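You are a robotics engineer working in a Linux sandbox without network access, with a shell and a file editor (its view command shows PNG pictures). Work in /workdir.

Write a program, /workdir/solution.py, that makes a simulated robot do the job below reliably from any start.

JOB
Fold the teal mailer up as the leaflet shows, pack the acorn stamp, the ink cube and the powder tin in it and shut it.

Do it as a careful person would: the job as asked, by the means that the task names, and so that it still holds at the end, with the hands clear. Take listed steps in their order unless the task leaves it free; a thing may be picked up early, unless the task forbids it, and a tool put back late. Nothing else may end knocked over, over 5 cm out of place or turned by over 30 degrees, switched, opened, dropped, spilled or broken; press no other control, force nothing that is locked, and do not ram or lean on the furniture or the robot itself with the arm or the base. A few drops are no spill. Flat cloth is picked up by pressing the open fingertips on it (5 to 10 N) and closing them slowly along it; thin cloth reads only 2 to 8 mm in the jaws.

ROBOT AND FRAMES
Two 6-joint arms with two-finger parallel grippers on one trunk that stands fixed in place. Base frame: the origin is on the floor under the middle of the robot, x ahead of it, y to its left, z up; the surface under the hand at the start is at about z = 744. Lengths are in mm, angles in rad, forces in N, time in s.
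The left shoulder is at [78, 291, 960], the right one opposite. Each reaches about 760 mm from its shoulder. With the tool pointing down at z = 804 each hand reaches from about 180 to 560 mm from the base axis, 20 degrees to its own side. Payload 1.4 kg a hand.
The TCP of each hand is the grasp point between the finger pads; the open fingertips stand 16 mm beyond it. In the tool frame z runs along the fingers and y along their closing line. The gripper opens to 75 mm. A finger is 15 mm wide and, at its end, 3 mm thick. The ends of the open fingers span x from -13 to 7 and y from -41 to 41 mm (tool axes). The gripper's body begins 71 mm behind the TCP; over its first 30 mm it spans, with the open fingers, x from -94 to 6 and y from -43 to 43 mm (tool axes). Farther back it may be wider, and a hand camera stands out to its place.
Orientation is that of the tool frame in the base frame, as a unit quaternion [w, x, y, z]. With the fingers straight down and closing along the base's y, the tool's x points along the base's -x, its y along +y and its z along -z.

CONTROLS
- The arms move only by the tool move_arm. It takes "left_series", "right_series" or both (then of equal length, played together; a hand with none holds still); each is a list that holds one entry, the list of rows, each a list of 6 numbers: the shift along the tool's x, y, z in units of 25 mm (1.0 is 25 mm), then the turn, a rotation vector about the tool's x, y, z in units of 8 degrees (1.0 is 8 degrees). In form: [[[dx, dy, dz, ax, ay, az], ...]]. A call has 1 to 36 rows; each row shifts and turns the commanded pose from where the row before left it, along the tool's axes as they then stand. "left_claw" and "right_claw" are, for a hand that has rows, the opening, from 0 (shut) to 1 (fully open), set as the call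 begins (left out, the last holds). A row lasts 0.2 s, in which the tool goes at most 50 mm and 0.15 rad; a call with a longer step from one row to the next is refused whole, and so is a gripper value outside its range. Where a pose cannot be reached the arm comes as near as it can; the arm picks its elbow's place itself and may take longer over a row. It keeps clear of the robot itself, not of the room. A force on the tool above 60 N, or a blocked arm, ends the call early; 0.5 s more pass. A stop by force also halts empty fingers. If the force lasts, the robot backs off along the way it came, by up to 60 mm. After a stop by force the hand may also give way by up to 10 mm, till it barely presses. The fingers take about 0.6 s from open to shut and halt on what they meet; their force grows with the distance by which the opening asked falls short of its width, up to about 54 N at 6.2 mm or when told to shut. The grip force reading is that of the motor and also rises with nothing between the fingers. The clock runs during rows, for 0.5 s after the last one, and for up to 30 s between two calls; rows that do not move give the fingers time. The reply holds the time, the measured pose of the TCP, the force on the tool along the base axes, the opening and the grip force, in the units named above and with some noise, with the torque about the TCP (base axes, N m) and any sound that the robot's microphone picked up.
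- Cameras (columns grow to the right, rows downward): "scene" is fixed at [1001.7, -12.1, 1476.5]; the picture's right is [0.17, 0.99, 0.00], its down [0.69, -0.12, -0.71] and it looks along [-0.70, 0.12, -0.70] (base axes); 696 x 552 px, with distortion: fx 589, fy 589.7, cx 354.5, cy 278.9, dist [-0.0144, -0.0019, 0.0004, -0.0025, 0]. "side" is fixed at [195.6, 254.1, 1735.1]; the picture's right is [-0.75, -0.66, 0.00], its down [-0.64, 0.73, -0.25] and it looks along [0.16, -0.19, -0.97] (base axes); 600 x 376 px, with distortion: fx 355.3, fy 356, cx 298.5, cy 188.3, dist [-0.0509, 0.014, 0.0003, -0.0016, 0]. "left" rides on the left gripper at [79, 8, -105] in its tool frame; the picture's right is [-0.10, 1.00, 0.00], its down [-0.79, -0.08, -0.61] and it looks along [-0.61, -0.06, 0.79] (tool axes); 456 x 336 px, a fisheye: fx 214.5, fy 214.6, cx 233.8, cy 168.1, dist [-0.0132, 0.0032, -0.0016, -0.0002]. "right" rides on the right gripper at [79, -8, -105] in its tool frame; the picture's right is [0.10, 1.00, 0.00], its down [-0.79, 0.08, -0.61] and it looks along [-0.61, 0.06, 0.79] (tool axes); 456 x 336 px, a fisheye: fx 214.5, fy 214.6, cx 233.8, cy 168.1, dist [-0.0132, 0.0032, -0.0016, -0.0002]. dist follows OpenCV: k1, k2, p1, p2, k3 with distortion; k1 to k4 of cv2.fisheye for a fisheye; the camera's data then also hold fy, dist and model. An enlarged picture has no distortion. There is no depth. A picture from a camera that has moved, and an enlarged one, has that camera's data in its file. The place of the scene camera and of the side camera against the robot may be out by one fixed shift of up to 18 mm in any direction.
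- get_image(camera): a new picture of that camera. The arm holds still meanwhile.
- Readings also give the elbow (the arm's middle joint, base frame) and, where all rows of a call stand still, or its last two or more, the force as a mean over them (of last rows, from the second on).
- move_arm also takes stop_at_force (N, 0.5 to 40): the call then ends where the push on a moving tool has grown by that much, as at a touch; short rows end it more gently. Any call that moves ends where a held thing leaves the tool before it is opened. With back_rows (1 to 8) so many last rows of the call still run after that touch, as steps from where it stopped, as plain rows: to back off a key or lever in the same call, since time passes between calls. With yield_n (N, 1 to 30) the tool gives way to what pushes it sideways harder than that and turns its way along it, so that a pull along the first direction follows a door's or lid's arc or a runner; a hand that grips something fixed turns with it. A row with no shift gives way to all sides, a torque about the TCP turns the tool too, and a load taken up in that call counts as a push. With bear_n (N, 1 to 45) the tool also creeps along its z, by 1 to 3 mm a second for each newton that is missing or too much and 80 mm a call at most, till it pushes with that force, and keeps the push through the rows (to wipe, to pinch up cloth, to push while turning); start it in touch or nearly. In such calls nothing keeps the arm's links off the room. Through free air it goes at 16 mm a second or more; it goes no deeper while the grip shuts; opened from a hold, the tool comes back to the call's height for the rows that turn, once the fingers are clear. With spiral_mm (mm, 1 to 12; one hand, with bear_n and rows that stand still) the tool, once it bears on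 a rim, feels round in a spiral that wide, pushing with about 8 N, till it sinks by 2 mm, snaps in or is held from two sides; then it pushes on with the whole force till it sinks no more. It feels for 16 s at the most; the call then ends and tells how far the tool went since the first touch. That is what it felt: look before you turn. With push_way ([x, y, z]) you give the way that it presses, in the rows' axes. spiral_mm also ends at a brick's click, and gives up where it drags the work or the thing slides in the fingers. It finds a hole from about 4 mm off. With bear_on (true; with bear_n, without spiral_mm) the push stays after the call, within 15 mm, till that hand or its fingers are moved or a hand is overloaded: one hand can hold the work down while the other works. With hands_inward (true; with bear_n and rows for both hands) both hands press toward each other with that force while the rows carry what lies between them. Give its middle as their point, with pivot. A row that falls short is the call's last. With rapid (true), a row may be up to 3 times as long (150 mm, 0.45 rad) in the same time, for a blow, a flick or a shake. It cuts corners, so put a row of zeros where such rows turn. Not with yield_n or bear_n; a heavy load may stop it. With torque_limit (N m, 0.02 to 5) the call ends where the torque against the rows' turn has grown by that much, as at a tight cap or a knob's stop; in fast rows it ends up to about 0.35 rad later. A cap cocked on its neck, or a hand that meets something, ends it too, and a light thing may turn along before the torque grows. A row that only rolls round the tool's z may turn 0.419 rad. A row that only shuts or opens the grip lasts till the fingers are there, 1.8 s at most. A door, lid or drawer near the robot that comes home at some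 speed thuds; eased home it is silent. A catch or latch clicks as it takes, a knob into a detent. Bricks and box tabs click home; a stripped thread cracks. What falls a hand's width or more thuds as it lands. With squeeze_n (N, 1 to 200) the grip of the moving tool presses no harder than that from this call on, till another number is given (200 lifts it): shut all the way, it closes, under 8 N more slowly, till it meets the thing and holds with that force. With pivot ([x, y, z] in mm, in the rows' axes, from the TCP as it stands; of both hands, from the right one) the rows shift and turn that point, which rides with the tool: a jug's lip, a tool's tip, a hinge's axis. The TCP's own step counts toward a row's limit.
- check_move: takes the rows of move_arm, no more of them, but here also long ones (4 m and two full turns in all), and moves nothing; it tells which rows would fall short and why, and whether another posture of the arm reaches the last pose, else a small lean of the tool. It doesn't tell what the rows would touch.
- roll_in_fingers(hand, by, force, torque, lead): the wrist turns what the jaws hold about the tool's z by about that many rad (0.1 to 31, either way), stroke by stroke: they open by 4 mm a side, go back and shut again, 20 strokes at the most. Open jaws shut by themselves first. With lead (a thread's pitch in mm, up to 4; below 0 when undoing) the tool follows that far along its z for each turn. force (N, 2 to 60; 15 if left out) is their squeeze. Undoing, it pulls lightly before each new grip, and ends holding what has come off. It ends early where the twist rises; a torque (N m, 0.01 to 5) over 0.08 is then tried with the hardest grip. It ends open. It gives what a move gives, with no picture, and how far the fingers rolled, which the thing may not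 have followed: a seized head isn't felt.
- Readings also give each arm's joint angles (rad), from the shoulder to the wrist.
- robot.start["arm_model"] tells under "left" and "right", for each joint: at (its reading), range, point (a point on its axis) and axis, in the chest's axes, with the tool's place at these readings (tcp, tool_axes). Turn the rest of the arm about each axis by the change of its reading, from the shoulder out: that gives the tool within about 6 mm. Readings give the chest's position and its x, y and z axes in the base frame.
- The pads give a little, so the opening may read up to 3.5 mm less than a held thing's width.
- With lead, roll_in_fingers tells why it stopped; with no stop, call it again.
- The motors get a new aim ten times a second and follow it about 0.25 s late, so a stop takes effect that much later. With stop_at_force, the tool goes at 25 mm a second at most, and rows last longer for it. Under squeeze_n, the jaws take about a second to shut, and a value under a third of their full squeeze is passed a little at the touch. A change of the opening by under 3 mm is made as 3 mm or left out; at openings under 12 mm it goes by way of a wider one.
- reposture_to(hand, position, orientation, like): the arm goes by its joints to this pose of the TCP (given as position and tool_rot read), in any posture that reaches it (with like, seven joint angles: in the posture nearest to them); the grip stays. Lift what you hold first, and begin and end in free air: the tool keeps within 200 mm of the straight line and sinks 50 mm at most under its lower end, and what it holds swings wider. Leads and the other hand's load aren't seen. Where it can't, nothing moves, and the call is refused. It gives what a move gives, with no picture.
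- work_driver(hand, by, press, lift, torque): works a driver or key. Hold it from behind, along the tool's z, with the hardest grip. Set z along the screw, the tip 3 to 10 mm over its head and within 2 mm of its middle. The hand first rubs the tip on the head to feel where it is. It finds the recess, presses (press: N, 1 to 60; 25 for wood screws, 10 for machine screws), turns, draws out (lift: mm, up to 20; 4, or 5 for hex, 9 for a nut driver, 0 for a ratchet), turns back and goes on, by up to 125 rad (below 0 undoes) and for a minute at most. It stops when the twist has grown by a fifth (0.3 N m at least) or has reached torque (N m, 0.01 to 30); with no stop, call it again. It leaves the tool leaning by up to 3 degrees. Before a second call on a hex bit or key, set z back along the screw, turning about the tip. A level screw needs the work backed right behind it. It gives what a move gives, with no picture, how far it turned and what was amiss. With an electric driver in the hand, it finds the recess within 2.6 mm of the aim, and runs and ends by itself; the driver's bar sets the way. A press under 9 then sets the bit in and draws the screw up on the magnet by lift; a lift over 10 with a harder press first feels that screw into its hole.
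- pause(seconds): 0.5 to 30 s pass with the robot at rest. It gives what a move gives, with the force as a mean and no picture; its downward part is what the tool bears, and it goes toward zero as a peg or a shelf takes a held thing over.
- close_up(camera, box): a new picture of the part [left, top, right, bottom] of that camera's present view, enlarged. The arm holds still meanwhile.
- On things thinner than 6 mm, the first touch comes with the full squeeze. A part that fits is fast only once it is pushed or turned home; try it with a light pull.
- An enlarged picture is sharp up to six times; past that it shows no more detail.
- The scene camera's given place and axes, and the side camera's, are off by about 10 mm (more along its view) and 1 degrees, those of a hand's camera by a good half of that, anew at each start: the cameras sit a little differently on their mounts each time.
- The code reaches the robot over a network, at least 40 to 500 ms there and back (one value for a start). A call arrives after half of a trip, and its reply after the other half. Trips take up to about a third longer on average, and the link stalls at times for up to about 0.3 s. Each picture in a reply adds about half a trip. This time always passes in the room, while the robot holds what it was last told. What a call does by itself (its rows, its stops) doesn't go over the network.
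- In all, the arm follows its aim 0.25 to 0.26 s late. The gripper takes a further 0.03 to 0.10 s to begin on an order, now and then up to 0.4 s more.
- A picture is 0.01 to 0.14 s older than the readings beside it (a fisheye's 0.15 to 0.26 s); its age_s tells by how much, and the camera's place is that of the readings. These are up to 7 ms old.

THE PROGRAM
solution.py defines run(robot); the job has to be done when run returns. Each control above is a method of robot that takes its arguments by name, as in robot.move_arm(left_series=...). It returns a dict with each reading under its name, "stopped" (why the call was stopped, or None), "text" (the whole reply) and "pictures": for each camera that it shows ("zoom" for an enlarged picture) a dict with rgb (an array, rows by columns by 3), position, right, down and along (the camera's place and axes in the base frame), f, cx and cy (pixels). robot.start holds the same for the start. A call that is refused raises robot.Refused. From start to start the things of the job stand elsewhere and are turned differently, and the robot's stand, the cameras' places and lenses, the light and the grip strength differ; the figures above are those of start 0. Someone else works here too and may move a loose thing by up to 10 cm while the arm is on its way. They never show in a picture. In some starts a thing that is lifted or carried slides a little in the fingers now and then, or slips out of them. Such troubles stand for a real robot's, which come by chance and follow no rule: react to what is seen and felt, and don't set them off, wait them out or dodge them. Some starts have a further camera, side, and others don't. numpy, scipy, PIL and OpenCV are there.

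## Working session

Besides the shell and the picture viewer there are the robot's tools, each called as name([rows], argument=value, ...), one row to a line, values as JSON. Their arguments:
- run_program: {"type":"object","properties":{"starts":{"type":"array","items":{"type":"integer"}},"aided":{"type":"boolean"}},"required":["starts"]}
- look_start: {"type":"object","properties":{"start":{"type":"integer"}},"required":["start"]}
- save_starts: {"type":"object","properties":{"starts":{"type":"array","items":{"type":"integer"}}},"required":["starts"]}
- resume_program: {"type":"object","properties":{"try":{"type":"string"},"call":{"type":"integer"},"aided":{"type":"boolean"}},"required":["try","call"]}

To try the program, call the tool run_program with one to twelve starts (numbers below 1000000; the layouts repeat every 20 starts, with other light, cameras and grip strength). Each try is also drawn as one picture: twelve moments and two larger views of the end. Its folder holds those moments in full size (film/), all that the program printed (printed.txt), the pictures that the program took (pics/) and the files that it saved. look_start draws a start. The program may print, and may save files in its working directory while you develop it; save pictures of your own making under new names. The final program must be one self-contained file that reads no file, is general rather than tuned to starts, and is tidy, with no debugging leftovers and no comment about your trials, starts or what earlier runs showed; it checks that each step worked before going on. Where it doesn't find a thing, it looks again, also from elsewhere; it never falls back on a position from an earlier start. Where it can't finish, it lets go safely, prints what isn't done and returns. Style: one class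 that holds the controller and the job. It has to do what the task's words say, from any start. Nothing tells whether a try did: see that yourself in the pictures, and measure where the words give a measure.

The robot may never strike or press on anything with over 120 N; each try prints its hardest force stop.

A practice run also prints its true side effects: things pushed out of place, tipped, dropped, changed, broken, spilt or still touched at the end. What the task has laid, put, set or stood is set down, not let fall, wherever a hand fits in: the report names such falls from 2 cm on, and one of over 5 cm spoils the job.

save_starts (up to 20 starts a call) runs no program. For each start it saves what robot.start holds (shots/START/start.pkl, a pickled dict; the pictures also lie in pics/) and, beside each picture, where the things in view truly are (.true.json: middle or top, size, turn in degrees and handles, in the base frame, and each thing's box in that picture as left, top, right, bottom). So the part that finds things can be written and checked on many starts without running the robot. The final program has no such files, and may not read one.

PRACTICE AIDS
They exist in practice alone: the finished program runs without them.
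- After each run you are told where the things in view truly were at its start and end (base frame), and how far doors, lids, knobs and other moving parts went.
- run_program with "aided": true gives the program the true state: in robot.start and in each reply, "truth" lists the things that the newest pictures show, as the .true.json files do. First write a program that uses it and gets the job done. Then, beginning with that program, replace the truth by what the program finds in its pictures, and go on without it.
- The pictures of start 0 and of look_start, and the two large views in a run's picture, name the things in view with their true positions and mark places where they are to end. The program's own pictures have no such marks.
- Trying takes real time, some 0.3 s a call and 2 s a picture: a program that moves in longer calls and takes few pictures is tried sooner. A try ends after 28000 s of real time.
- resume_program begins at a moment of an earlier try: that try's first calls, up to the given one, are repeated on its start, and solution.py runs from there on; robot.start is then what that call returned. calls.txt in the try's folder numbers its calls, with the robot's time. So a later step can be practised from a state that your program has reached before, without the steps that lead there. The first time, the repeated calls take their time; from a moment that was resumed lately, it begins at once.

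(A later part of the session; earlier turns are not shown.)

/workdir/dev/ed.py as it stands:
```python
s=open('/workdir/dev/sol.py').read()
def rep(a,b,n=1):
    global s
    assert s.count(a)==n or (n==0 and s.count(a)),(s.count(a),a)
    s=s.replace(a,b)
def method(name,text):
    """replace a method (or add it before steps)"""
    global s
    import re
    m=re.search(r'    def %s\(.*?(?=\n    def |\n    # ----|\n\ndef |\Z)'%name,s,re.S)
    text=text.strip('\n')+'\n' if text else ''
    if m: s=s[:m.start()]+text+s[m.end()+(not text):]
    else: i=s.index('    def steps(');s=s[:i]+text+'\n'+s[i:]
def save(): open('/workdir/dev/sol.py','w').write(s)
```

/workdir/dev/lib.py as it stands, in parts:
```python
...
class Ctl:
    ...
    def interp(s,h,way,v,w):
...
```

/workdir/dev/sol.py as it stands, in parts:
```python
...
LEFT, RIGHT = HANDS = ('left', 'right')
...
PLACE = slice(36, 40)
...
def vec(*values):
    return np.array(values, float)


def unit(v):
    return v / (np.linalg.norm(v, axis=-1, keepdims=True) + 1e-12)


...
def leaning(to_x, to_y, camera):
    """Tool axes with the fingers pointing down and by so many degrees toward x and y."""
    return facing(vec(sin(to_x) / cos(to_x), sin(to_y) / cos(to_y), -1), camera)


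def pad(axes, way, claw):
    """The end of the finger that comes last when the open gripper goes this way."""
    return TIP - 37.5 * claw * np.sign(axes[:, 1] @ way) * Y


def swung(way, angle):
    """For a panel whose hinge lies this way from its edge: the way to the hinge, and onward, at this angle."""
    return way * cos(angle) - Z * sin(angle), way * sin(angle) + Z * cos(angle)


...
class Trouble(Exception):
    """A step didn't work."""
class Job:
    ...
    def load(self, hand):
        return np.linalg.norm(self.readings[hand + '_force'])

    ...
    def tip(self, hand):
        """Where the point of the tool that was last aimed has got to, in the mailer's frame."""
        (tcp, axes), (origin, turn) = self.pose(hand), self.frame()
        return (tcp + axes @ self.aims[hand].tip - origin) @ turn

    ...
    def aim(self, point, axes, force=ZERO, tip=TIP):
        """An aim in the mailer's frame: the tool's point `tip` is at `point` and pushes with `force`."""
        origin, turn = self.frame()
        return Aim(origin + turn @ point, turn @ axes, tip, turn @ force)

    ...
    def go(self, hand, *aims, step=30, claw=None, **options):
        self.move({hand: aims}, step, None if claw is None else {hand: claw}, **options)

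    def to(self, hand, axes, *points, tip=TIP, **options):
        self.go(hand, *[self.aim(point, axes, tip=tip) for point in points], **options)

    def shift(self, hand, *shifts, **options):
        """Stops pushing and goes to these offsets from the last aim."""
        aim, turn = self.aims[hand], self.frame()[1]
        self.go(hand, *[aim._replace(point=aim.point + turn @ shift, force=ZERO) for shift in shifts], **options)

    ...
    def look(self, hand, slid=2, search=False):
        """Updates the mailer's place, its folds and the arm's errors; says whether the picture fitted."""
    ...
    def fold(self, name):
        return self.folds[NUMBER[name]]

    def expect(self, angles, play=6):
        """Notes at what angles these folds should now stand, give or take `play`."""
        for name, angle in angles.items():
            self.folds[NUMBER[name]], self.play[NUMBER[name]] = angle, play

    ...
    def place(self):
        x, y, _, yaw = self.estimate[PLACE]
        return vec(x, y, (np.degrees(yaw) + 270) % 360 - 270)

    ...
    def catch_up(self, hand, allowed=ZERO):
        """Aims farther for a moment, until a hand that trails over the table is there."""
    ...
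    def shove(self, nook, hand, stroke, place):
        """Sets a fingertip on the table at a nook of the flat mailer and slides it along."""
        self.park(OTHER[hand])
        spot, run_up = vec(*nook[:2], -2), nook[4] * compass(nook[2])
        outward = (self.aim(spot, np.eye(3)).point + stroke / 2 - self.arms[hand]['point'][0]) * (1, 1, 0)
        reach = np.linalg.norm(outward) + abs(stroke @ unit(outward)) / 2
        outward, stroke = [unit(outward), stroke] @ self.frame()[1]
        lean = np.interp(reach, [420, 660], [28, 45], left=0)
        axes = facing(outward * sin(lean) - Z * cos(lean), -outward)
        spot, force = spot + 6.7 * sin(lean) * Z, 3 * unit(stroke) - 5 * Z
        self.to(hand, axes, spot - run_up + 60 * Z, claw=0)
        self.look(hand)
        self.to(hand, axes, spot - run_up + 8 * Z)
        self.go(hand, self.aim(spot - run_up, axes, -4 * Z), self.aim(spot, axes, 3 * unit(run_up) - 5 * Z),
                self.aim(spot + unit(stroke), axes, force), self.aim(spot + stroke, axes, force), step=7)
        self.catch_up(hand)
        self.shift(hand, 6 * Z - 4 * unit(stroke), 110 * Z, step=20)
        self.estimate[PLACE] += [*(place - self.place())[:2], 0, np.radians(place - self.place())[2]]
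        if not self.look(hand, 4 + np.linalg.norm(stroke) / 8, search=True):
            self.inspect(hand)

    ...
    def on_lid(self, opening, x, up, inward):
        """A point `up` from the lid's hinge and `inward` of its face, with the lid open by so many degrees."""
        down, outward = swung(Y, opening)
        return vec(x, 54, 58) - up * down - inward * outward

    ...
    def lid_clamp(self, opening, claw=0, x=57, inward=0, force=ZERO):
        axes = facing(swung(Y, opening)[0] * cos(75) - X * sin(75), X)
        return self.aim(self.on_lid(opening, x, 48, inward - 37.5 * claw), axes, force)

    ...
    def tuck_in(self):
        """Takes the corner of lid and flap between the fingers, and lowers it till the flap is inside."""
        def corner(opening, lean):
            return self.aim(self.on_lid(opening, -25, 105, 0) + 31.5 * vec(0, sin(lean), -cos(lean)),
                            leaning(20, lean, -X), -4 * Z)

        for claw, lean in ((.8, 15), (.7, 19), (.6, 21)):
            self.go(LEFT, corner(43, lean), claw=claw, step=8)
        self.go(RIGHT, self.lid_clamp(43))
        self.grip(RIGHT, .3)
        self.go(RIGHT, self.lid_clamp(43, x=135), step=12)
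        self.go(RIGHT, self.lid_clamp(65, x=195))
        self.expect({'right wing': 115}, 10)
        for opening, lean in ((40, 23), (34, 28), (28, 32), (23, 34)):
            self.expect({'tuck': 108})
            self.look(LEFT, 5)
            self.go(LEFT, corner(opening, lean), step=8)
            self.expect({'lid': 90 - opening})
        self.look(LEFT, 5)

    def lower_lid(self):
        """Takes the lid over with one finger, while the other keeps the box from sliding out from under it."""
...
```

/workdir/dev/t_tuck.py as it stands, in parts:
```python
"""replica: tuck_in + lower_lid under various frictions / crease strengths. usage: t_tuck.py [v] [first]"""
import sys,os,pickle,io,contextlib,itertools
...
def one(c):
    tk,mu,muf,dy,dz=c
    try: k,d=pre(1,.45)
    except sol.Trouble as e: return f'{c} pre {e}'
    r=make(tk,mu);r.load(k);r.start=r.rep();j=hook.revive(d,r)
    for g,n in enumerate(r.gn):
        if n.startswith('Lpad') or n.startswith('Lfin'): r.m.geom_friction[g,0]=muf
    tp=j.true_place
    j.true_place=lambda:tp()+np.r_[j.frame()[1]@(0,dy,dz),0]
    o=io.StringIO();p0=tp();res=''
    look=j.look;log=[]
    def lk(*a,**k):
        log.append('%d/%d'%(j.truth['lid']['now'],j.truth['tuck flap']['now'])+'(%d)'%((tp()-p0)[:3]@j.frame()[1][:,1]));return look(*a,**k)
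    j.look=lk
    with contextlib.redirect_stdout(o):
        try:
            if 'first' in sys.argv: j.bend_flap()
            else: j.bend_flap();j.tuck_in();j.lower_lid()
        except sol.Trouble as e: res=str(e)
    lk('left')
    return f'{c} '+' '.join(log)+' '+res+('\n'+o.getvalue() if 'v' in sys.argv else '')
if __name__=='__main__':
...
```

```bash
cd /workdir && cat > /tmp/e.py <<'E'
import sys;sys.path.insert(0,'/workdir/dev')
from ed import *
method('bend_flap','''
    def bend_flap(self):
        """Bends the tuck flap down with one finger; if that slides along the flap instead, it corrects its push."""
        crease, push = self.on_lid(43, -25, 105, 0), 7

        def bend(angle, behind=3, part=1):
            axes, (back, outward) = leaning(20, np.interp(angle, [10, 95], [-17, 8]), -X), swung(Y, 43 - angle)
            force = vec(0, outward[1] * (push if outward[1] > 0 else 1.5), 6)
            return self.aim(crease - 36 * back + behind * outward, axes, -part * force, pad(axes, Y, 1))

        self.go(RIGHT, self.lid_clamp(43, force=vec(0, -1, -8)), step=8)
        self.expect({'lid': 46})
        for _ in range(3):
            self.look(LEFT, 5)
            self.go(LEFT, bend(0, 25, 0), claw=1)
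            self.go(LEFT, bend(0, 3, 0), *map(bend, (0, 10, 30, 55)), step=10)
            at_crease = self.tip(LEFT)[1] > crease[1] - 22
            if not at_crease:
                self.go(LEFT, bend(75), bend(95), step=10)
                self.expect({'tuck': 80}, 16)
                self.look(LEFT, 5)
                if self.fold('tuck') > 50 and self.load(LEFT) < 18:
                    return
            push += 4 if at_crease or self.load(LEFT) > 18 else -4
            self.shift(LEFT, vec(0, -25, 8), vec(0, -30, 75), step=15)
            self.to(LEFT, leaning(20, 0, -X), (-140, -5, 200))
            self.expect({'tuck': 10}, 15)
        raise Trouble("the tuck flap doesn't bend")
''')
save()
E
python /tmp/e.py; cd dev; python - <<'E'
s=open('t_tuck.py').read()
s=s.replace("else: j.bend_flap();j.tuck_in();j.lower_lid()","""else:
                j.bend_flap()
                for g,n in enumerate(r.gn):
                    if n.startswith('Lpad'): r.m.geom_friction[g,0]=float(os.environ.get('PAD',.8))
                j.tuck_in();j.lower_lid()""")
open('t_tuck.py','w').write(s)
E
export C='[(1,.2,.2,0,0),(1,.45,.2,0,0),(1,.2,.2,-3,3),(1,.2,.2,3,-3),(1,.2,.2,3,3),(1,.2,.2,-3,-3)]'; for P in .8 .6; do PAD=$P python t_tuck.py; done
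```

```text
(1, 0.2, 0.2, 0, 0) 45/0(0) 46/82(3) 47/111(9) 49/110(14) 55/110(19) 61/109(25) 67/105(31) 90/89(35) 
(1, 0.45, 0.2, 0, 0) 45/0(0) 47/85(0) 46/113(5) 51/112(5) 58/111(6) 63/111(6) 69/108(7) 74/96(13) 
(1, 0.2, 0.2, -3, 3) 45/0(0) 46/78(1) 48/103(8) 50/102(13) 56/101(19) 62/99(24) 67/97(30) 90/89(32) 
(1, 0.2, 0.2, 3, -3) 45/0(0) 46/85(4) 47/116(10) 49/115(16) 55/115(22) 60/115(29) 66/112(36) 87/91(40) 
(1, 0.2, 0.2, 3, 3) 45/0(0) 46/80(3) 47/107(13) 49/106(23) 55/105(32) 61/103(43) 67/100(53) 35/54(54) 
(1, 0.2, 0.2, -3, -3) 45/0(0) 46/83(3) 47/114(5) 50/114(7) 56/113(10) 61/112(12) 68/109(14) 90/89(16) 
(1, 0.2, 0.2, 0, 0) 45/0(0) 46/82(3) 47/110(10) 50/109(15) 57/107(21) 63/105(26) 69/101(32) 90/89(36) 
(1, 0.45, 0.2, 0, 0) 45/0(0) 47/85(0) 46/113(5) 51/111(6) 57/110(8) 62/109(9) 69/106(12) 75/96(17) 
(1, 0.2, 0.2, -3, 3) 45/0(0) 46/78(1) 49/101(10) 53/97(17) 59/94(24) 66/82(39) 73/75(52) 44/52(52) 
(1, 0.2, 0.2, 3, -3) 45/0(0) 46/85(4) 47/115(11) 50/115(17) 56/114(23) 62/112(30) 69/109(36) 86/91(42) 
(1, 0.2, 0.2, 3, 3) 45/0(0) 46/80(3) 47/106(14) 51/103(25) 57/101(36) 64/97(48) 67/97(61) 33/54(61) 
(1, 0.2, 0.2, -3, -3) 45/0(0) 46/83(3) 47/114(6) 51/113(8) 57/111(10) 63/110(12) 69/107(13) 89/89(16) 
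```

resume_program(try="080_start112", call=402, aided=true)

```text
start 112: the program ran to its end; ended at 825 s after 85 calls; force stops 0; side effects: none; picture: runs/081_start112/film.png
truly, at the start (base frame, mm): teal mailer middle [387.0, 248.0, 747.0], turned -73.0 degrees; acorn stamp middle [585.0, -158.0, 764.0], turned -137.0 degrees; teal mailer inside top [391.0, 249.0, 748.0], turned -73.0 degrees; ink cube middle [540.0, -105.0, 763.0], turned -151.0 degrees; powder tin middle [504.0, -46.0, 763.0], turned -133.0 degrees; teal mailer front wall middle [308.0, 224.0, 747.0], turned to 0.0 degrees (shut 90.0, open 0.0); teal mailer left front ear middle [275.0, 335.0, 747.0], turned to -0.0 degrees (shut 90.0, open 0.0); teal mailer left outer wall middle [350.0, 367.0, 747.0], turned to -0.0 degrees (shut 90.0, open 0.0); teal mailer right front ear middle [343.0, 113.0, 747.0], turned to -0.0 degrees (shut 90.0, open 0.0); teal mailer back wall middle [466.0, 272.0, 747.0], turned to -0.0 degrees (shut 90.0, open 0.0); teal mailer right outer wall middle [423.0, 128.0, 747.0], turned to -0.0 degrees (shut 90.0, open 0.0); teal mailer left wall top middle [341.0, 398.0, 747.0], turned to 0.0 degrees (shut 90.0, open 0.0); teal mailer left back ear middle [431.0, 383.0, 747.0], turned to 0.0 degrees (shut 90.0, open 0.0); teal mailer right wall top middle [433.0, 97.0, 747.0], turned to 0.0 degrees (shut 90.0, open 0.0); teal mailer left inner wall middle [332.0, 429.0, 747.0], turned to 0.0 degrees (shut 90.0, open 0.0); teal mailer right back ear middle [499.0, 161.0, 747.0], turned to 0.0 degrees (shut 90.0, open 0.0)
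truly, at the end (base frame, mm): teal mailer middle [383.0, 166.0, 747.0], turned -84.0 degrees; acorn stamp middle [378.0, 211.0, 758.0], turned -85.0 degrees; teal mailer inside top [386.0, 166.0, 748.0], turned -84.0 degrees; ink cube middle [383.0, 162.0, 757.0], turned -84.0 degrees; powder tin middle [387.0, 116.0, 758.0], turned -71.0 degrees; teal mailer left wall top middle [373.0, 258.0, 806.0], turned to 80.8 degrees (shut 90.0, open 0.0); teal mailer left outer wall middle [372.0, 261.0, 776.0], turned to 89.6 degrees (shut 90.0, open 0.0); teal mailer left lid wing middle [374.0, 250.0, 781.0], turned to 88.9 degrees (shut 90.0, open 0.0); teal mailer left inner wall middle [373.0, 254.0, 778.0], turned to 98.4 degrees (shut 90.0, open 0.0); teal mailer left back ear middle [402.0, 261.0, 774.0], turned to 89.5 degrees (shut 90.0, open 0.0); teal mailer lid middle [383.0, 166.0, 803.0], turned to 91.3 degrees (shut 90.0, open 0.0); teal mailer front wall middle [328.0, 160.0, 776.0], turned to 89.2 degrees (shut 90.0, open 0.0); teal mailer tuck flap middle [331.0, 160.0, 775.0], turned to 88.2 degrees (shut 90.0, open 0.0); teal mailer back wall middle [436.0, 171.0, 776.0], turned to 91.2 degrees (shut 90.0, open 0.0); teal mailer right lid wing middle [392.0, 87.0, 782.0], turned to 103.3 degrees (shut 90.0, open 0.0); teal mailer right wall top middle [392.0, 73.0, 806.0], turned to 81.9 degrees (shut 90.0, open 0.0)
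truly, parts that move: teal mailer front wall turns from 90 (shut) to 0 (open) degrees: 0 at the start, 0 to 160.5 on the way, 89.2 at the end; teal mailer left front ear turns from 90 (shut) to 0 (open) degrees: -0 at the start, -75.7 to 170.7 on the way, 89.5 at the end; teal mailer left outer wall turns from 90 (shut) to 0 (open) degrees: -0 at the start, -0 to 90.4 on the way, 89.6 at the end; teal mailer right front ear turns from 90 (shut) to 0 (open) degrees: -0 at the start, -75.7 to 170 on the way, 89.5 at the end; teal mailer back wall turns from 90 (shut) to 0 (open) degrees: -0 at the start, -0 to 160.6 on the way, 91.2 at the end; teal mailer right outer wall turns from 90 (shut) to 0 (open) degrees: -0 at the start, -0 to 90.4 on the way, 89.6 at the end; teal mailer left wall top turns from 90 (shut) to 0 (open) degrees: 0 at the start, -0.6 to 130.3 on the way, 80.8 at the end; teal mailer left back ear turns from 90 (shut) to 0 (open) degrees: 0 at the start, -76.8 to 161 on the way, 89.5 at the end
 1549#487 R 464 -128 185 e 0 2 0 F 0 0 0 g10 | 
OK to 18 call 487 clock 825.4
```

```bash
cd /workdir && d=$(ls -d runs/081*); sed -n '/^ 14[6-9][0-9]/,$p' $d/out.txt | cut -c1-150
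```

```text
 1464#446 R 58 14 83 e 1 -5 -7 F -1 1 8 g5 | l=45 Ay=0
 1467 look69 L 0.91  d -4 -2 0 -2 tip -1 0 0
 1468#448 L -22 -33 171 e 3 0 -2 F -1 -4 -2 g75 | 
 1469#449 L -25 -59 125 e 0 -1 0 F 1 3 5 g75 | l=48 tf=48
 1472#450 L -27 -54 102 e -2 -7 -1 F 0 -1 4 g75 | tf=86
 1474 look70 L 0.72  d 1 2 0 1 tip 2 -1 0
 1490#452 L -25 -20 97 e 0 -5 -3 F 0 1 5 g60 | tf=100 X=379 yaw=-83 Ay=2
 1490#453 L -25 -17 97 e 0 -4 -3 F -2 -2 2 g51 | tf=109
 1490#454 L -25 -15 98 e 0 -3 -2 F 0 -1 2 g45 | tf=115
 1491#455 R 58 18 86 e 1 -1 -4 F 1 0 0 g5 | l=46 tf=119 yaw=-85
 1492#456 R 58 18 86 e 1 0 -4 F 0 0 0 g22 | rlw=157 tf=117
 1493#457 R 136 20 88 e 1 1 -3 F -1 0 0 g22 | rlw=114
 1494#458 R 196 34 98 e 1 1 -3 F -1 0 -2 g22 | rlw=111
 1498 look71 L 0.80  d 3 -1 0 -2 tip -1 -4 0 rw=115(111)
 1499#460 L -27 -19 93 e -2 -5 -3 F 0 0 4 g44 | l=52
 1498 look72 L 0.61  d 1 0 0 0 tip 0 -1 0 rw=115(110)
 1499#462 L -27 -24 85 e -2 -5 -4 F 0 1 4 g44 | rlw=104 l=58
 1498 look73 L 0.58  d 0 0 0 0 tip 1 0 0 t=109(116) rw=115(104)
 1499#464 L -26 -26 78 e -1 -4 -2 F 0 0 4 g44 | l=63 tf=115
 1498 look74 L 0.69  d -2 -1 0 1 tip -1 2 0 t=107(115) rw=115(103)
 1499#466 L -26 -27 72 e -1 -2 -1 F -1 0 4 g44 | l=68 tf=113
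 1501 look75 L 0.72  d 1 -1 0 -1 tip -1 -1 0 t=107(113) rw=115(103)
 1507#468 R 81 -2 96 e 1 1 -2 F 1 -2 0 g75 | 
 1508#469 R 64 6 78 e 2 2 -1 F 1 -1 2 g75 | l=70 tf=110 X=381
 1509#470 L -25 -31 88 e 1 0 0 F 0 0 -2 g50 | fw=88 l=68 tf=103
 1510#471 L -204 -31 167 e 1 0 -1 F 1 0 -2 g50 | 
 1511#472 R 65 0 57 e 3 -2 -7 F 2 -1 6 g75 | l=91 tf=88 Y=166
 1512#473 R 140 -4 128 e 0 1 -2 F -2 3 -3 g75 | 
 1527#474 R 1 -40 108 e 1 0 -2 F 6 -3 -1 g0 | llw=89
 1528#475 R 7 -45 53 e 7 -3 -8 F -2 2 17 g0 | 
 1530#477 R 3 -41 57 e 3 1 -4 F 5 -5 1 g0 | X=383 Ay=0
 1530#478 R 1 -41 142 e 1 1 -4 F 3 -1 -2 g0 | 
 1533#479 R 221 -19 108 e 1 1 -2 F 0 2 0 g0 | 
 1533 look76 R 0.65/0.83  d 5 11 0 0 tip 10 -7 0 t=84(88) rw=95(103)
   fw=89 lfe=90 low=90 rfe=90 bw=91 row=90 lwt=81 lbe=90 rwt=82 liw=98 rbe=90 riw=97 rlw=103 l=91 llw=89 tf=88 X=383 Y=166 Z=747 yaw=-84 Ax=-45 Az=11 
 1545#482 L -194 -36 167 e 1 0 0 F -1 1 1 g60 | 
 1547#483 L -215 -73 222 e 0 0 -1 F 0 0 -1 g60 | 
 1549#484 L -230 -47 186 e 1 0 0 F 1 -3 -1 g60 | 
 1545#485 R 232 -25 107 e 0 1 -1 F 1 -3 1 g10 | 
 1547#486 R 256 -35 170 e 1 2 -3 F 0 -1 -2 g10 | 
 1549#487 R 464 -128 185 e 0 2 0 F 0 0 0 g10 | 
OK to 18 call 487 clock 825.4 
```

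```bash
cd /workdir && cat > /tmp/e.py <<'E'
import sys;sys.path.insert(0,'/workdir/dev')
from ed import *
rep('''                self.aim(spot + unit(stroke), axes, force), self.aim(spot + stroke, axes, force), step=7)
        self.catch_up(hand)
        self.shift(hand, 6 * Z - 4 * unit(stroke), 110 * Z, step=20)
        self.estimate[PLACE] += [*(place - self.place())[:2], 0, np.radians(place - self.place())[2]]
''','''                self.aim(spot + unit(stroke), axes, force), step=7)
        for part in np.linspace(0, 1, 2 + int(np.linalg.norm(stroke) / 25))[1:]:
            self.go(hand, self.aim(spot + part * stroke, axes, force), step=7)
            if self.load(hand) > 24:
                break
        self.catch_up(hand)
        self.shift(hand, 6 * Z - 4 * unit(stroke), 110 * Z, step=20)
        self.estimate[PLACE] += part * vec(*(place - self.place())[:2], 0, np.radians(place - self.place())[2])
''')
rep('''slides it along."""''','''slides it along, unless it sticks."""''')
rep("self.expect({'right wing': 115}, 10)","self.expect({'right wing': 108})")
save()
E
python /tmp/e.py; dev/s -p 403,112,-121 -t 1 | tail -4
```

```text
 784 L 60 158 2 e 2 -1 0 F 2 0 5 g0 |  {Lpad+/table:3}
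   X=378 Y=137 Z=737 yaw=-87
OK to 1 call 25 clock 36.7 
real 6
```

run_program(starts=[136,140,124,127,134,121,128,129,130,135], aided=true)

```text
start 136: the program ran to its end; ended at 835 s after 459 calls; force stops 0; side effects: none; picture: runs/082_start136/film.png
truly, at the start (base frame, mm): teal mailer middle [453.0, 179.0, 746.0], turned -71.0 degrees; acorn stamp middle [617.0, -72.0, 763.0], turned -27.0 degrees; teal mailer inside top [457.0, 181.0, 748.0], turned -71.0 degrees; ink cube middle [578.0, -140.0, 762.0], turned -41.0 degrees; powder tin middle [529.0, -201.0, 763.0], turned -23.0 degrees; teal mailer front wall middle [375.0, 153.0, 746.0], turned to 0.0 degrees (shut 90.0, open 0.0); teal mailer left front ear middle [339.0, 263.0, 746.0], turned to -0.0 degrees (shut 90.0, open 0.0); teal mailer left outer wall middle [414.0, 298.0, 746.0], turned to -0.0 degrees (shut 90.0, open 0.0); teal mailer left wall top middle [403.0, 328.0, 746.0], turned to 0.0 degrees (shut 90.0, open 0.0); teal mailer right front ear middle [413.0, 43.0, 746.0], turned to -0.0 degrees (shut 90.0, open 0.0); teal mailer left inner wall middle [393.0, 359.0, 746.0], turned to 0.0 degrees (shut 90.0, open 0.0); teal mailer back wall middle [532.0, 206.0, 746.0], turned to -0.0 degrees (shut 90.0, open 0.0); teal mailer left back ear middle [494.0, 315.0, 746.0], turned to 0.0 degrees (shut 90.0, open 0.0); teal mailer right outer wall middle [493.0, 61.0, 746.0], turned to -0.0 degrees (shut 90.0, open 0.0); teal mailer right wall top middle [504.0, 30.0, 746.0], turned to 0.0 degrees (shut 90.0, open 0.0); teal mailer right back ear middle [568.0, 95.0, 746.0], turned to 0.0 degrees (shut 90.0, open 0.0)
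truly, at the end (base frame, mm): teal mailer middle [387.0, 121.0, 746.0], turned -87.0 degrees; acorn stamp middle [385.0, 177.0, 758.0], turned 3.0 degrees; teal mailer inside top [391.0, 121.0, 748.0], turned -87.0 degrees; ink cube middle [384.0, 128.0, 757.0], turned 2.0 degrees; powder tin middle [385.0, 73.0, 757.0], turned 58.0 degrees; teal mailer left wall top middle [382.0, 213.0, 804.0], turned to 86.3 degrees (shut 90.0, open 0.0); teal mailer left front ear middle [351.0, 211.0, 774.0], turned to 89.5 degrees (shut 90.0, open 0.0); teal mailer left outer wall middle [382.0, 216.0, 775.0], turned to 89.5 degrees (shut 90.0, open 0.0); teal mailer left inner wall middle [382.0, 209.0, 776.0], turned to 93.0 degrees (shut 90.0, open 0.0); teal mailer left lid wing middle [383.0, 205.0, 781.0], turned to 88.9 degrees (shut 90.0, open 0.0); teal mailer left back ear middle [412.0, 215.0, 773.0], turned to 89.5 degrees (shut 90.0, open 0.0); teal mailer lid middle [387.0, 121.0, 802.0], turned to 91.4 degrees (shut 90.0, open 0.0); teal mailer front wall middle [332.0, 118.0, 775.0], turned to 89.3 degrees (shut 90.0, open 0.0); teal mailer tuck flap middle [335.0, 118.0, 774.0], turned to 88.1 degrees (shut 90.0, open 0.0); teal mailer back wall middle [440.0, 123.0, 775.0], turned to 91.1 degrees (shut 90.0, open 0.0); teal mailer right wall top middle [392.0, 28.0, 804.0], turned to 92.7 degrees (shut 90.0, open 0.0)
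truly, parts that move: teal mailer front wall turns from 90 (shut) to 0 (open) degrees: 0 at the start, 0 to 161.3 on the way, 89.3 at the end; teal mailer left front ear turns from 90 (shut) to 0 (open) degrees: -0 at the start, -78.2 to 171.2 on the way, 89.5 at the end; teal mailer left outer wall turns from 90 (shut) to 0 (open) degrees: -0 at the start, -0 to 90.3 on the way, 89.5 at the end; teal mailer left wall top turns from 90 (shut) to 0 (open) degrees: 0 at the start, 0 to 147.2 on the way, 86.3 at the end; teal mailer right front ear turns from 90 (shut) to 0 (open) degrees: -0 at the start, -78.2 to 169.2 on the way, 89.5 at the end; teal mailer left inner wall turns from 90 (shut) to 0 (open) degrees: 0 at the start, 0 to 110.3 on the way, 93 at the end; teal mailer back wall turns from 90 (shut) to 0 (open) degrees: -0 at the start, -0 to 161.4 on the way, 91.1 at the end; teal mailer left back ear turns from 90 (shut) to 0 (open) degrees: 0 at the start, -78.9 to 167.8 on the way, 89.5 at the end
 1553#459 R 423 -112 192 e 1 2 3 F 0 2 0 g10 | 
OK to 18 call 459 clock 834.8

start 140: the program ran to its end; ended at 424 s after 237 calls; force stops 1, the hardest at 84 N; side effects: none; picture: runs/082_start140/film.png
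truly, at the start (base frame, mm): teal mailer middle [340.0, 232.0, 746.0], turned -64.0 degrees; acorn stamp middle [431.0, -208.0, 763.0], turned -124.0 degrees; teal mailer inside top [343.0, 234.0, 747.0], turned -64.0 degrees; ink cube middle [370.0, -162.0, 761.0], turned -138.0 degrees; powder tin middle [315.0, -108.0, 761.0], turned -120.0 degrees; teal mailer right front ear middle [317.0, 92.0, 746.0], turned to -0.0 degrees (shut 90.0, open 0.0); teal mailer front wall middle [265.0, 196.0, 746.0], turned to 0.0 degrees (shut 90.0, open 0.0); teal mailer right outer wall middle [395.0, 120.0, 746.0], turned to -0.0 degrees (shut 90.0, open 0.0); teal mailer right wall top middle [409.0, 91.0, 746.0], turned to 0.0 degrees (shut 90.0, open 0.0); teal mailer right inner wall middle [423.0, 63.0, 746.0], turned to 0.0 degrees (shut 90.0, open 0.0); teal mailer right back ear middle [464.0, 164.0, 746.0], turned to 0.0 degrees (shut 90.0, open 0.0); teal mailer back wall middle [414.0, 269.0, 746.0], turned to -0.0 degrees (shut 90.0, open 0.0); teal mailer left front ear middle [215.0, 301.0, 746.0], turned to -0.0 degrees (shut 90.0, open 0.0); teal mailer left outer wall middle [285.0, 345.0, 746.0], turned to -0.0 degrees (shut 90.0, open 0.0); teal mailer left wall top middle [270.0, 374.0, 746.0], turned to 0.0 degrees (shut 90.0, open 0.0); teal mailer right lid wing middle [534.0, 210.0, 746.0], turned to 0.0 degrees (shut 90.0, open 0.0)
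truly, at the end (base frame, mm): teal mailer middle [337.0, 215.0, 754.0], turned -63.0 degrees; acorn stamp middle [431.0, -208.0, 763.0], turned -124.0 degrees; teal mailer inside top [341.0, 217.0, 755.0], turned -63.0 degrees; ink cube middle [370.0, -162.0, 761.0], turned -138.0 degrees; powder tin middle [315.0, -108.0, 761.0], turned -120.0 degrees; teal mailer left inner wall middle [251.0, 383.0, 755.0], turned to -0.0 degrees (shut 90.0, open 0.0); teal mailer left wall top middle [265.0, 355.0, 754.0], turned to -0.0 degrees (shut 90.0, open 0.0); teal mailer left outer wall middle [280.0, 326.0, 754.0], turned to 0.7 degrees (shut 90.0, open 0.0); teal mailer left front ear middle [226.0, 288.0, 786.0], turned to 0.0 degrees (shut 90.0, open 0.0); teal mailer left back ear middle [356.0, 356.0, 746.0], turned to 0.1 degrees (shut 90.0, open 0.0); teal mailer left lid wing middle [435.0, 385.0, 746.0], turned to 0.0 degrees (shut 90.0, open 0.0); stamp set parts board middle [372.0, -159.0, 748.0], turned -130.0 degrees; teal mailer front wall middle [278.0, 185.0, 787.0], turned to 55.4 degrees (shut 90.0, open 0.0); teal mailer back wall middle [411.0, 253.0, 746.0], turned to 8.1 degrees (shut 90.0, open 0.0); teal mailer lid middle [483.0, 291.0, 746.0], turned to 0.3 degrees (shut 90.0, open 0.0); teal mailer tuck flap middle [552.0, 326.0, 746.0], turned to -0.0 degrees (shut 90.0, open 0.0)
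truly, parts that move: teal mailer right front ear turns from 90 (shut) to 0 (open) degrees: -0 at the start, -0 to -0 on the way, 0 at the end; teal mailer front wall turns from 90 (shut) to 0 (open) degrees: 0 at the start, -0.2 to 93.9 on the way, 55.4 at the end; teal mailer right outer wall turns from 90 (shut) to 0 (open) degrees: -0 at the start, -0 to 1.5 on the way, 0.7 at the end; teal mailer right wall top turns from 90 (shut) to 0 (open) degrees: 0 at the start, 0 to 0 on the way, -0 at the end; teal mailer right inner wall turns from 90 (shut) to 0 (open) degrees: 0 at the start, 0 to 0 on the way, -0 at the end; teal mailer right back ear turns from 90 (shut) to 0 (open) degrees: 0 at the start, 0 to 0.5 on the way, 0.5 at the end; teal mailer back wall turns from 90 (shut) to 0 (open) degrees: -0 at the start, -0 to 48.8 on the way, 8.1 at the end; teal mailer left front ear turns from 90 (shut) to 0 (open) degrees: -0 at the start, -0 to -0 on the way, 0 at the end
 1553#237 R 451 -275 186 e -1 2 0 F 0 2 1 g10 | 
FAILED 2 raise the front wall ['2:stopped in row 4 (left hand): ', "2:the front edge doesn't come up", "2:the front edge doesn't come up"]

start 124: the program ran to its end; ended at 997 s after 475 calls; force stops 0; side effects: none; picture: runs/082_start124/film.png
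truly, at the start (base frame, mm): teal mailer middle [251.0, 174.0, 749.0], turned -63.0 degrees; acorn stamp middle [490.0, -180.0, 766.0], turned -143.0 degrees; teal mailer inside top [255.0, 176.0, 750.0], turned -63.0 degrees; ink cube middle [449.0, -119.0, 764.0], turned -157.0 degrees; powder tin middle [418.0, -51.0, 765.0], turned -139.0 degrees; teal mailer right outer wall middle [308.0, 63.0, 749.0], turned to -0.0 degrees (shut 90.0, open 0.0); teal mailer right back ear middle [377.0, 108.0, 749.0], turned to 0.0 degrees (shut 90.0, open 0.0); teal mailer back wall middle [325.0, 212.0, 749.0], turned to -0.0 degrees (shut 90.0, open 0.0); teal mailer right wall top middle [323.0, 34.0, 749.0], turned to 0.0 degrees (shut 90.0, open 0.0); teal mailer right front ear middle [232.0, 34.0, 749.0], turned to -0.0 degrees (shut 90.0, open 0.0); teal mailer right inner wall middle [338.0, 6.0, 749.0], turned to 0.0 degrees (shut 90.0, open 0.0); teal mailer front wall middle [178.0, 136.0, 749.0], turned to 0.0 degrees (shut 90.0, open 0.0); teal mailer right lid wing middle [446.0, 156.0, 749.0], turned to 0.0 degrees (shut 90.0, open 0.0); teal mailer lid middle [397.0, 250.0, 749.0], turned to -0.0 degrees (shut 90.0, open 0.0); teal mailer left back ear middle [271.0, 315.0, 749.0], turned to 0.0 degrees (shut 90.0, open 0.0); teal mailer left outer wall middle [194.0, 285.0, 749.0], turned to -0.0 degrees (shut 90.0, open 0.0)
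truly, at the end (base frame, mm): teal mailer middle [373.0, 183.0, 749.0], turned -84.0 degrees; acorn stamp middle [367.0, 229.0, 760.0], turned -84.0 degrees; teal mailer inside top [377.0, 184.0, 750.0], turned -84.0 degrees; ink cube middle [373.0, 180.0, 759.0], turned -84.0 degrees; powder tin middle [377.0, 135.0, 760.0], turned -79.0 degrees; teal mailer left wall top middle [363.0, 276.0, 807.0], turned to 83.3 degrees (shut 90.0, open 0.0); teal mailer left outer wall middle [363.0, 279.0, 778.0], turned to 89.6 degrees (shut 90.0, open 0.0); teal mailer left lid wing middle [365.0, 268.0, 783.0], turned to 88.9 degrees (shut 90.0, open 0.0); teal mailer left inner wall middle [363.0, 272.0, 779.0], turned to 96.0 degrees (shut 90.0, open 0.0); teal mailer left back ear middle [393.0, 279.0, 776.0], turned to 89.5 degrees (shut 90.0, open 0.0); teal mailer lid middle [373.0, 183.0, 804.0], turned to 91.4 degrees (shut 90.0, open 0.0); teal mailer front wall middle [319.0, 178.0, 778.0], turned to 89.3 degrees (shut 90.0, open 0.0); teal mailer tuck flap middle [322.0, 178.0, 777.0], turned to 88.1 degrees (shut 90.0, open 0.0); stamp set parts board middle [454.0, -121.0, 752.0], turned -148.0 degrees; teal mailer back wall middle [426.0, 189.0, 778.0], turned to 91.1 degrees (shut 90.0, open 0.0); teal mailer right lid wing middle [382.0, 104.0, 784.0], turned to 103.3 degrees (shut 90.0, open 0.0)
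truly, parts that move: teal mailer right outer wall turns from 90 (shut) to 0 (open) degrees: -0 at the start, -0 to 90.4 on the way, 89.5 at the end; teal mailer right back ear turns from 90 (shut) to 0 (open) degrees: 0 at the start, -75.9 to 172 on the way, 89.5 at the end; teal mailer back wall turns from 90 (shut) to 0 (open) degrees: -0 at the start, -0 to 160.3 on the way, 91.1 at the end; teal mailer right wall top turns from 90 (shut) to 0 (open) degrees: 0 at the start, 0 to 116.8 on the way, 87.5 at the end; teal mailer right front ear turns from 90 (shut) to 0 (open) degrees: -0 at the start, -77.6 to 165.4 on the way, 89.5 at the end; teal mailer right inner wall turns from 90 (shut) to 0 (open) degrees: 0 at the start, -2.7 to 107.2 on the way, 91.8 at the end; teal mailer front wall turns from 90 (shut) to 0 (open) degrees: 0 at the start, 0 to 161.1 on the way, 89.3 at the end; teal mailer right lid wing turns from 90 (shut) to 0 (open) degrees: 0 at the start, -0.7 to 172 on the way, 103.3 at the end
 1553#475 R 475 -110 185 e 0 0 -1 F 0 3 1 g10 | 
OK to 18 call 475 clock 997.1

start 127: the program ran to its end; ended at 886 s after 504 calls; force stops 0; side effects: none; picture: runs/082_start127/film.png
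truly, at the start (base frame, mm): teal mailer middle [297.0, 283.0, 734.0], turned -55.0 degrees; acorn stamp middle [312.0, -212.0, 750.0], turned -160.0 degrees; teal mailer inside top [301.0, 285.0, 736.0], turned -55.0 degrees; ink cube middle [289.0, -139.0, 750.0], turned -174.0 degrees; powder tin middle [278.0, -63.0, 750.0], turned -156.0 degrees; stamp set parts board middle [293.0, -138.0, 736.0], turned -166.0 degrees; teal mailer back wall middle [366.0, 330.0, 734.0], turned to -0.0 degrees (shut 90.0, open 0.0); teal mailer front wall middle [229.0, 236.0, 734.0], turned to 0.0 degrees (shut 90.0, open 0.0); teal mailer right front ear middle [296.0, 141.0, 734.0], turned to -0.0 degrees (shut 90.0, open 0.0); teal mailer right outer wall middle [369.0, 180.0, 734.0], turned to -0.0 degrees (shut 90.0, open 0.0); teal mailer right back ear middle [431.0, 234.0, 734.0], turned to 0.0 degrees (shut 90.0, open 0.0); teal mailer left outer wall middle [226.0, 385.0, 734.0], turned to -0.0 degrees (shut 90.0, open 0.0); teal mailer left back ear middle [298.0, 425.0, 734.0], turned to 0.0 degrees (shut 90.0, open 0.0); teal mailer lid middle [433.0, 376.0, 734.0], turned to -0.0 degrees (shut 90.0, open 0.0); teal mailer right wall top middle [387.0, 153.0, 734.0], turned to 0.0 degrees (shut 90.0, open 0.0); teal mailer right inner wall middle [405.0, 127.0, 734.0], turned to 0.0 degrees (shut 90.0, open 0.0)
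truly, at the end (base frame, mm): teal mailer middle [396.0, 140.0, 734.0], turned -82.0 degrees; acorn stamp middle [404.0, 109.0, 746.0], turned -78.0 degrees; ink cube middle [391.0, 155.0, 745.0], turned -176.0 degrees; powder tin middle [384.0, 194.0, 745.0], turned -142.0 degrees; teal mailer left wall top middle [383.0, 232.0, 792.0], turned to 94.7 degrees (shut 90.0, open 0.0); teal mailer left front ear middle [352.0, 227.0, 762.0], turned to 89.5 degrees (shut 90.0, open 0.0); teal mailer left outer wall middle [382.0, 235.0, 763.0], turned to 89.6 degrees (shut 90.0, open 0.0); stamp set parts board middle [293.0, -138.0, 736.0], turned -166.0 degrees; teal mailer left lid wing middle [384.0, 224.0, 769.0], turned to 88.1 degrees (shut 90.0, open 0.0); teal mailer left inner wall middle [383.0, 228.0, 763.0], turned to 85.3 degrees (shut 90.0, open 0.0); teal mailer left back ear middle [412.0, 236.0, 761.0], turned to 89.5 degrees (shut 90.0, open 0.0); teal mailer lid middle [396.0, 140.0, 790.0], turned to 91.4 degrees (shut 90.0, open 0.0); teal mailer front wall middle [342.0, 132.0, 763.0], turned to 89.3 degrees (shut 90.0, open 0.0); teal mailer tuck flap middle [345.0, 133.0, 762.0], turned to 88.2 degrees (shut 90.0, open 0.0); teal mailer back wall middle [448.0, 147.0, 763.0], turned to 91.1 degrees (shut 90.0, open 0.0); teal mailer right wall top middle [408.0, 48.0, 793.0], turned to 82.7 degrees (shut 90.0, open 0.0)
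truly, parts that move: teal mailer back wall turns from 90 (shut) to 0 (open) degrees: -0 at the start, -0 to 160 on the way, 91.1 at the end; teal mailer front wall turns from 90 (shut) to 0 (open) degrees: 0 at the start, 0 to 161.2 on the way, 89.3 at the end; teal mailer right front ear turns from 90 (shut) to 0 (open) degrees: -0 at the start, -77.7 to 170.7 on the way, 89.5 at the end; teal mailer right outer wall turns from 90 (shut) to 0 (open) degrees: -0 at the start, -0 to 90.4 on the way, 89.6 at the end; teal mailer right back ear turns from 90 (shut) to 0 (open) degrees: 0 at the start, -75 to 164.2 on the way, 89.5 at the end; teal mailer left outer wall turns from 90 (shut) to 0 (open) degrees: -0 at the start, -0 to 90.4 on the way, 89.6 at the end; teal mailer left back ear turns from 90 (shut) to 0 (open) degrees: 0 at the start, -75 to 163.2 on the way, 89.5 at the end; teal mailer lid turns from 90 (shut) to 0 (open) degrees: -0 at the start, -59.6 to 91.4 on the way, 91.4 at the end
 1553#504 R 421 -153 193 e 0 2 -1 F 0 2 0 g10 | 
OK to 18 call 504 clock 886.4

start 134: the program ran to its end; ended at 762 s after 445 calls; force stops 0; side effects: none; picture: runs/082_start134/film.png
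truly, at the start (base frame, mm): teal mailer middle [374.0, 121.0, 737.0], turned -84.0 degrees; acorn stamp middle [485.0, -214.0, 753.0], turned 34.0 degrees; teal mailer inside top [378.0, 121.0, 738.0], turned -84.0 degrees; ink cube middle [522.0, -275.0, 751.0], turned 20.0 degrees; powder tin middle [549.0, -341.0, 752.0], turned 38.0 degrees; teal mailer front wall middle [292.0, 112.0, 737.0], turned to 0.0 degrees (shut 90.0, open 0.0); teal mailer right front ear middle [305.0, -3.0, 737.0], turned to -0.0 degrees (shut 90.0, open 0.0); teal mailer right outer wall middle [387.0, -3.0, 737.0], turned to -0.0 degrees (shut 90.0, open 0.0); teal mailer left front ear middle [280.0, 228.0, 737.0], turned to -0.0 degrees (shut 90.0, open 0.0); teal mailer right wall top middle [390.0, -36.0, 737.0], turned to 0.0 degrees (shut 90.0, open 0.0); teal mailer right inner wall middle [394.0, -67.0, 737.0], turned to 0.0 degrees (shut 90.0, open 0.0); teal mailer left outer wall middle [361.0, 245.0, 737.0], turned to -0.0 degrees (shut 90.0, open 0.0); teal mailer back wall middle [457.0, 130.0, 737.0], turned to -0.0 degrees (shut 90.0, open 0.0); teal mailer right back ear middle [467.0, 14.0, 737.0], turned to 0.0 degrees (shut 90.0, open 0.0); teal mailer left wall top middle [357.0, 277.0, 737.0], turned to 0.0 degrees (shut 90.0, open 0.0); teal mailer left back ear middle [443.0, 245.0, 737.0], turned to 0.0 degrees (shut 90.0, open 0.0)
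truly, at the end (base frame, mm): teal mailer middle [401.0, 123.0, 737.0], turned -88.0 degrees; acorn stamp middle [403.0, 82.0, 748.0], turned 91.0 degrees; teal mailer inside top [405.0, 123.0, 738.0], turned -88.0 degrees; ink cube middle [402.0, 130.0, 747.0], turned 92.0 degrees; powder tin middle [400.0, 177.0, 747.0], turned 136.0 degrees; teal mailer left wall top middle [398.0, 215.0, 795.0], turned to 83.4 degrees (shut 90.0, open 0.0); teal mailer left front ear middle [368.0, 214.0, 765.0], turned to 89.5 degrees (shut 90.0, open 0.0); teal mailer left outer wall middle [398.0, 219.0, 766.0], turned to 89.6 degrees (shut 90.0, open 0.0); teal mailer left inner wall middle [398.0, 212.0, 767.0], turned to 95.9 degrees (shut 90.0, open 0.0); teal mailer left lid wing middle [399.0, 208.0, 771.0], turned to 88.9 degrees (shut 90.0, open 0.0); teal mailer left back ear middle [428.0, 216.0, 764.0], turned to 89.5 degrees (shut 90.0, open 0.0); stamp set parts board middle [527.0, -272.0, 739.0], turned 28.0 degrees; teal mailer lid middle [402.0, 123.0, 792.0], turned to 91.5 degrees (shut 90.0, open 0.0); teal mailer front wall middle [347.0, 121.0, 766.0], turned to 89.4 degrees (shut 90.0, open 0.0); teal mailer tuck flap middle [350.0, 121.0, 765.0], turned to 88.0 degrees (shut 90.0, open 0.0); teal mailer back wall middle [455.0, 124.0, 766.0], turned to 91.0 degrees (shut 90.0, open 0.0)
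truly, parts that move: teal mailer front wall turns from 90 (shut) to 0 (open) degrees: 0 at the start, 0 to 159.6 on the way, 89.4 at the end; teal mailer right front ear turns from 90 (shut) to 0 (open) degrees: -0 at the start, -72.6 to 171.1 on the way, 89.5 at the end; teal mailer right outer wall turns from 90 (shut) to 0 (open) degrees: -0 at the start, -0 to 90.4 on the way, 89.5 at the end; teal mailer left front ear turns from 90 (shut) to 0 (open) degrees: -0 at the start, -72.6 to 169 on the way, 89.5 at the end; teal mailer right wall top turns from 90 (shut) to 0 (open) degrees: 0 at the start, 0 to 127 on the way, 84.2 at the end; teal mailer right inner wall turns from 90 (shut) to 0 (open) degrees: 0 at the start, 0 to 105.5 on the way, 95 at the end; teal mailer left outer wall turns from 90 (shut) to 0 (open) degrees: -0 at the start, -0 to 90.4 on the way, 89.6 at the end; teal mailer back wall turns from 90 (shut) to 0 (open) degrees: -0 at the start, -0 to 161.1 on the way, 91 at the end
 1553#445 R 422 -115 198 e -1 0 0 F 0 3 0 g10 | 
OK to 18 call 445 clock 761.5

start 121: the program ran to its end; ended at 747 s after 444 calls; force stops 0; side effects: none; picture: runs/082_start121/film.png
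truly, at the start (base frame, mm): teal mailer middle [273.0, 65.0, 748.0], turned -84.0 degrees; acorn stamp middle [418.0, -196.0, 765.0], turned 77.0 degrees; teal mailer inside top [277.0, 65.0, 750.0], turned -84.0 degrees; ink cube middle [488.0, -216.0, 764.0], turned 63.0 degrees; powder tin middle [555.0, -246.0, 763.0], turned 81.0 degrees; teal mailer back wall middle [356.0, 73.0, 748.0], turned to -0.0 degrees (shut 90.0, open 0.0); teal mailer left back ear middle [343.0, 188.0, 748.0], turned to 0.0 degrees (shut 90.0, open 0.0); teal mailer lid middle [437.0, 81.0, 748.0], turned to -0.0 degrees (shut 90.0, open 0.0); teal mailer left outer wall middle [261.0, 189.0, 748.0], turned to -0.0 degrees (shut 90.0, open 0.0); teal mailer right back ear middle [366.0, -43.0, 748.0], turned to 0.0 degrees (shut 90.0, open 0.0); teal mailer front wall middle [191.0, 57.0, 748.0], turned to 0.0 degrees (shut 90.0, open 0.0); teal mailer left lid wing middle [427.0, 186.0, 748.0], turned to 0.0 degrees (shut 90.0, open 0.0); teal mailer right outer wall middle [285.0, -60.0, 748.0], turned to -0.0 degrees (shut 90.0, open 0.0); teal mailer left wall top middle [258.0, 221.0, 748.0], turned to 0.0 degrees (shut 90.0, open 0.0); teal mailer right lid wing middle [448.0, -24.0, 748.0], turned to 0.0 degrees (shut 90.0, open 0.0); teal mailer left front ear middle [181.0, 172.0, 748.0], turned to -0.0 degrees (shut 90.0, open 0.0)
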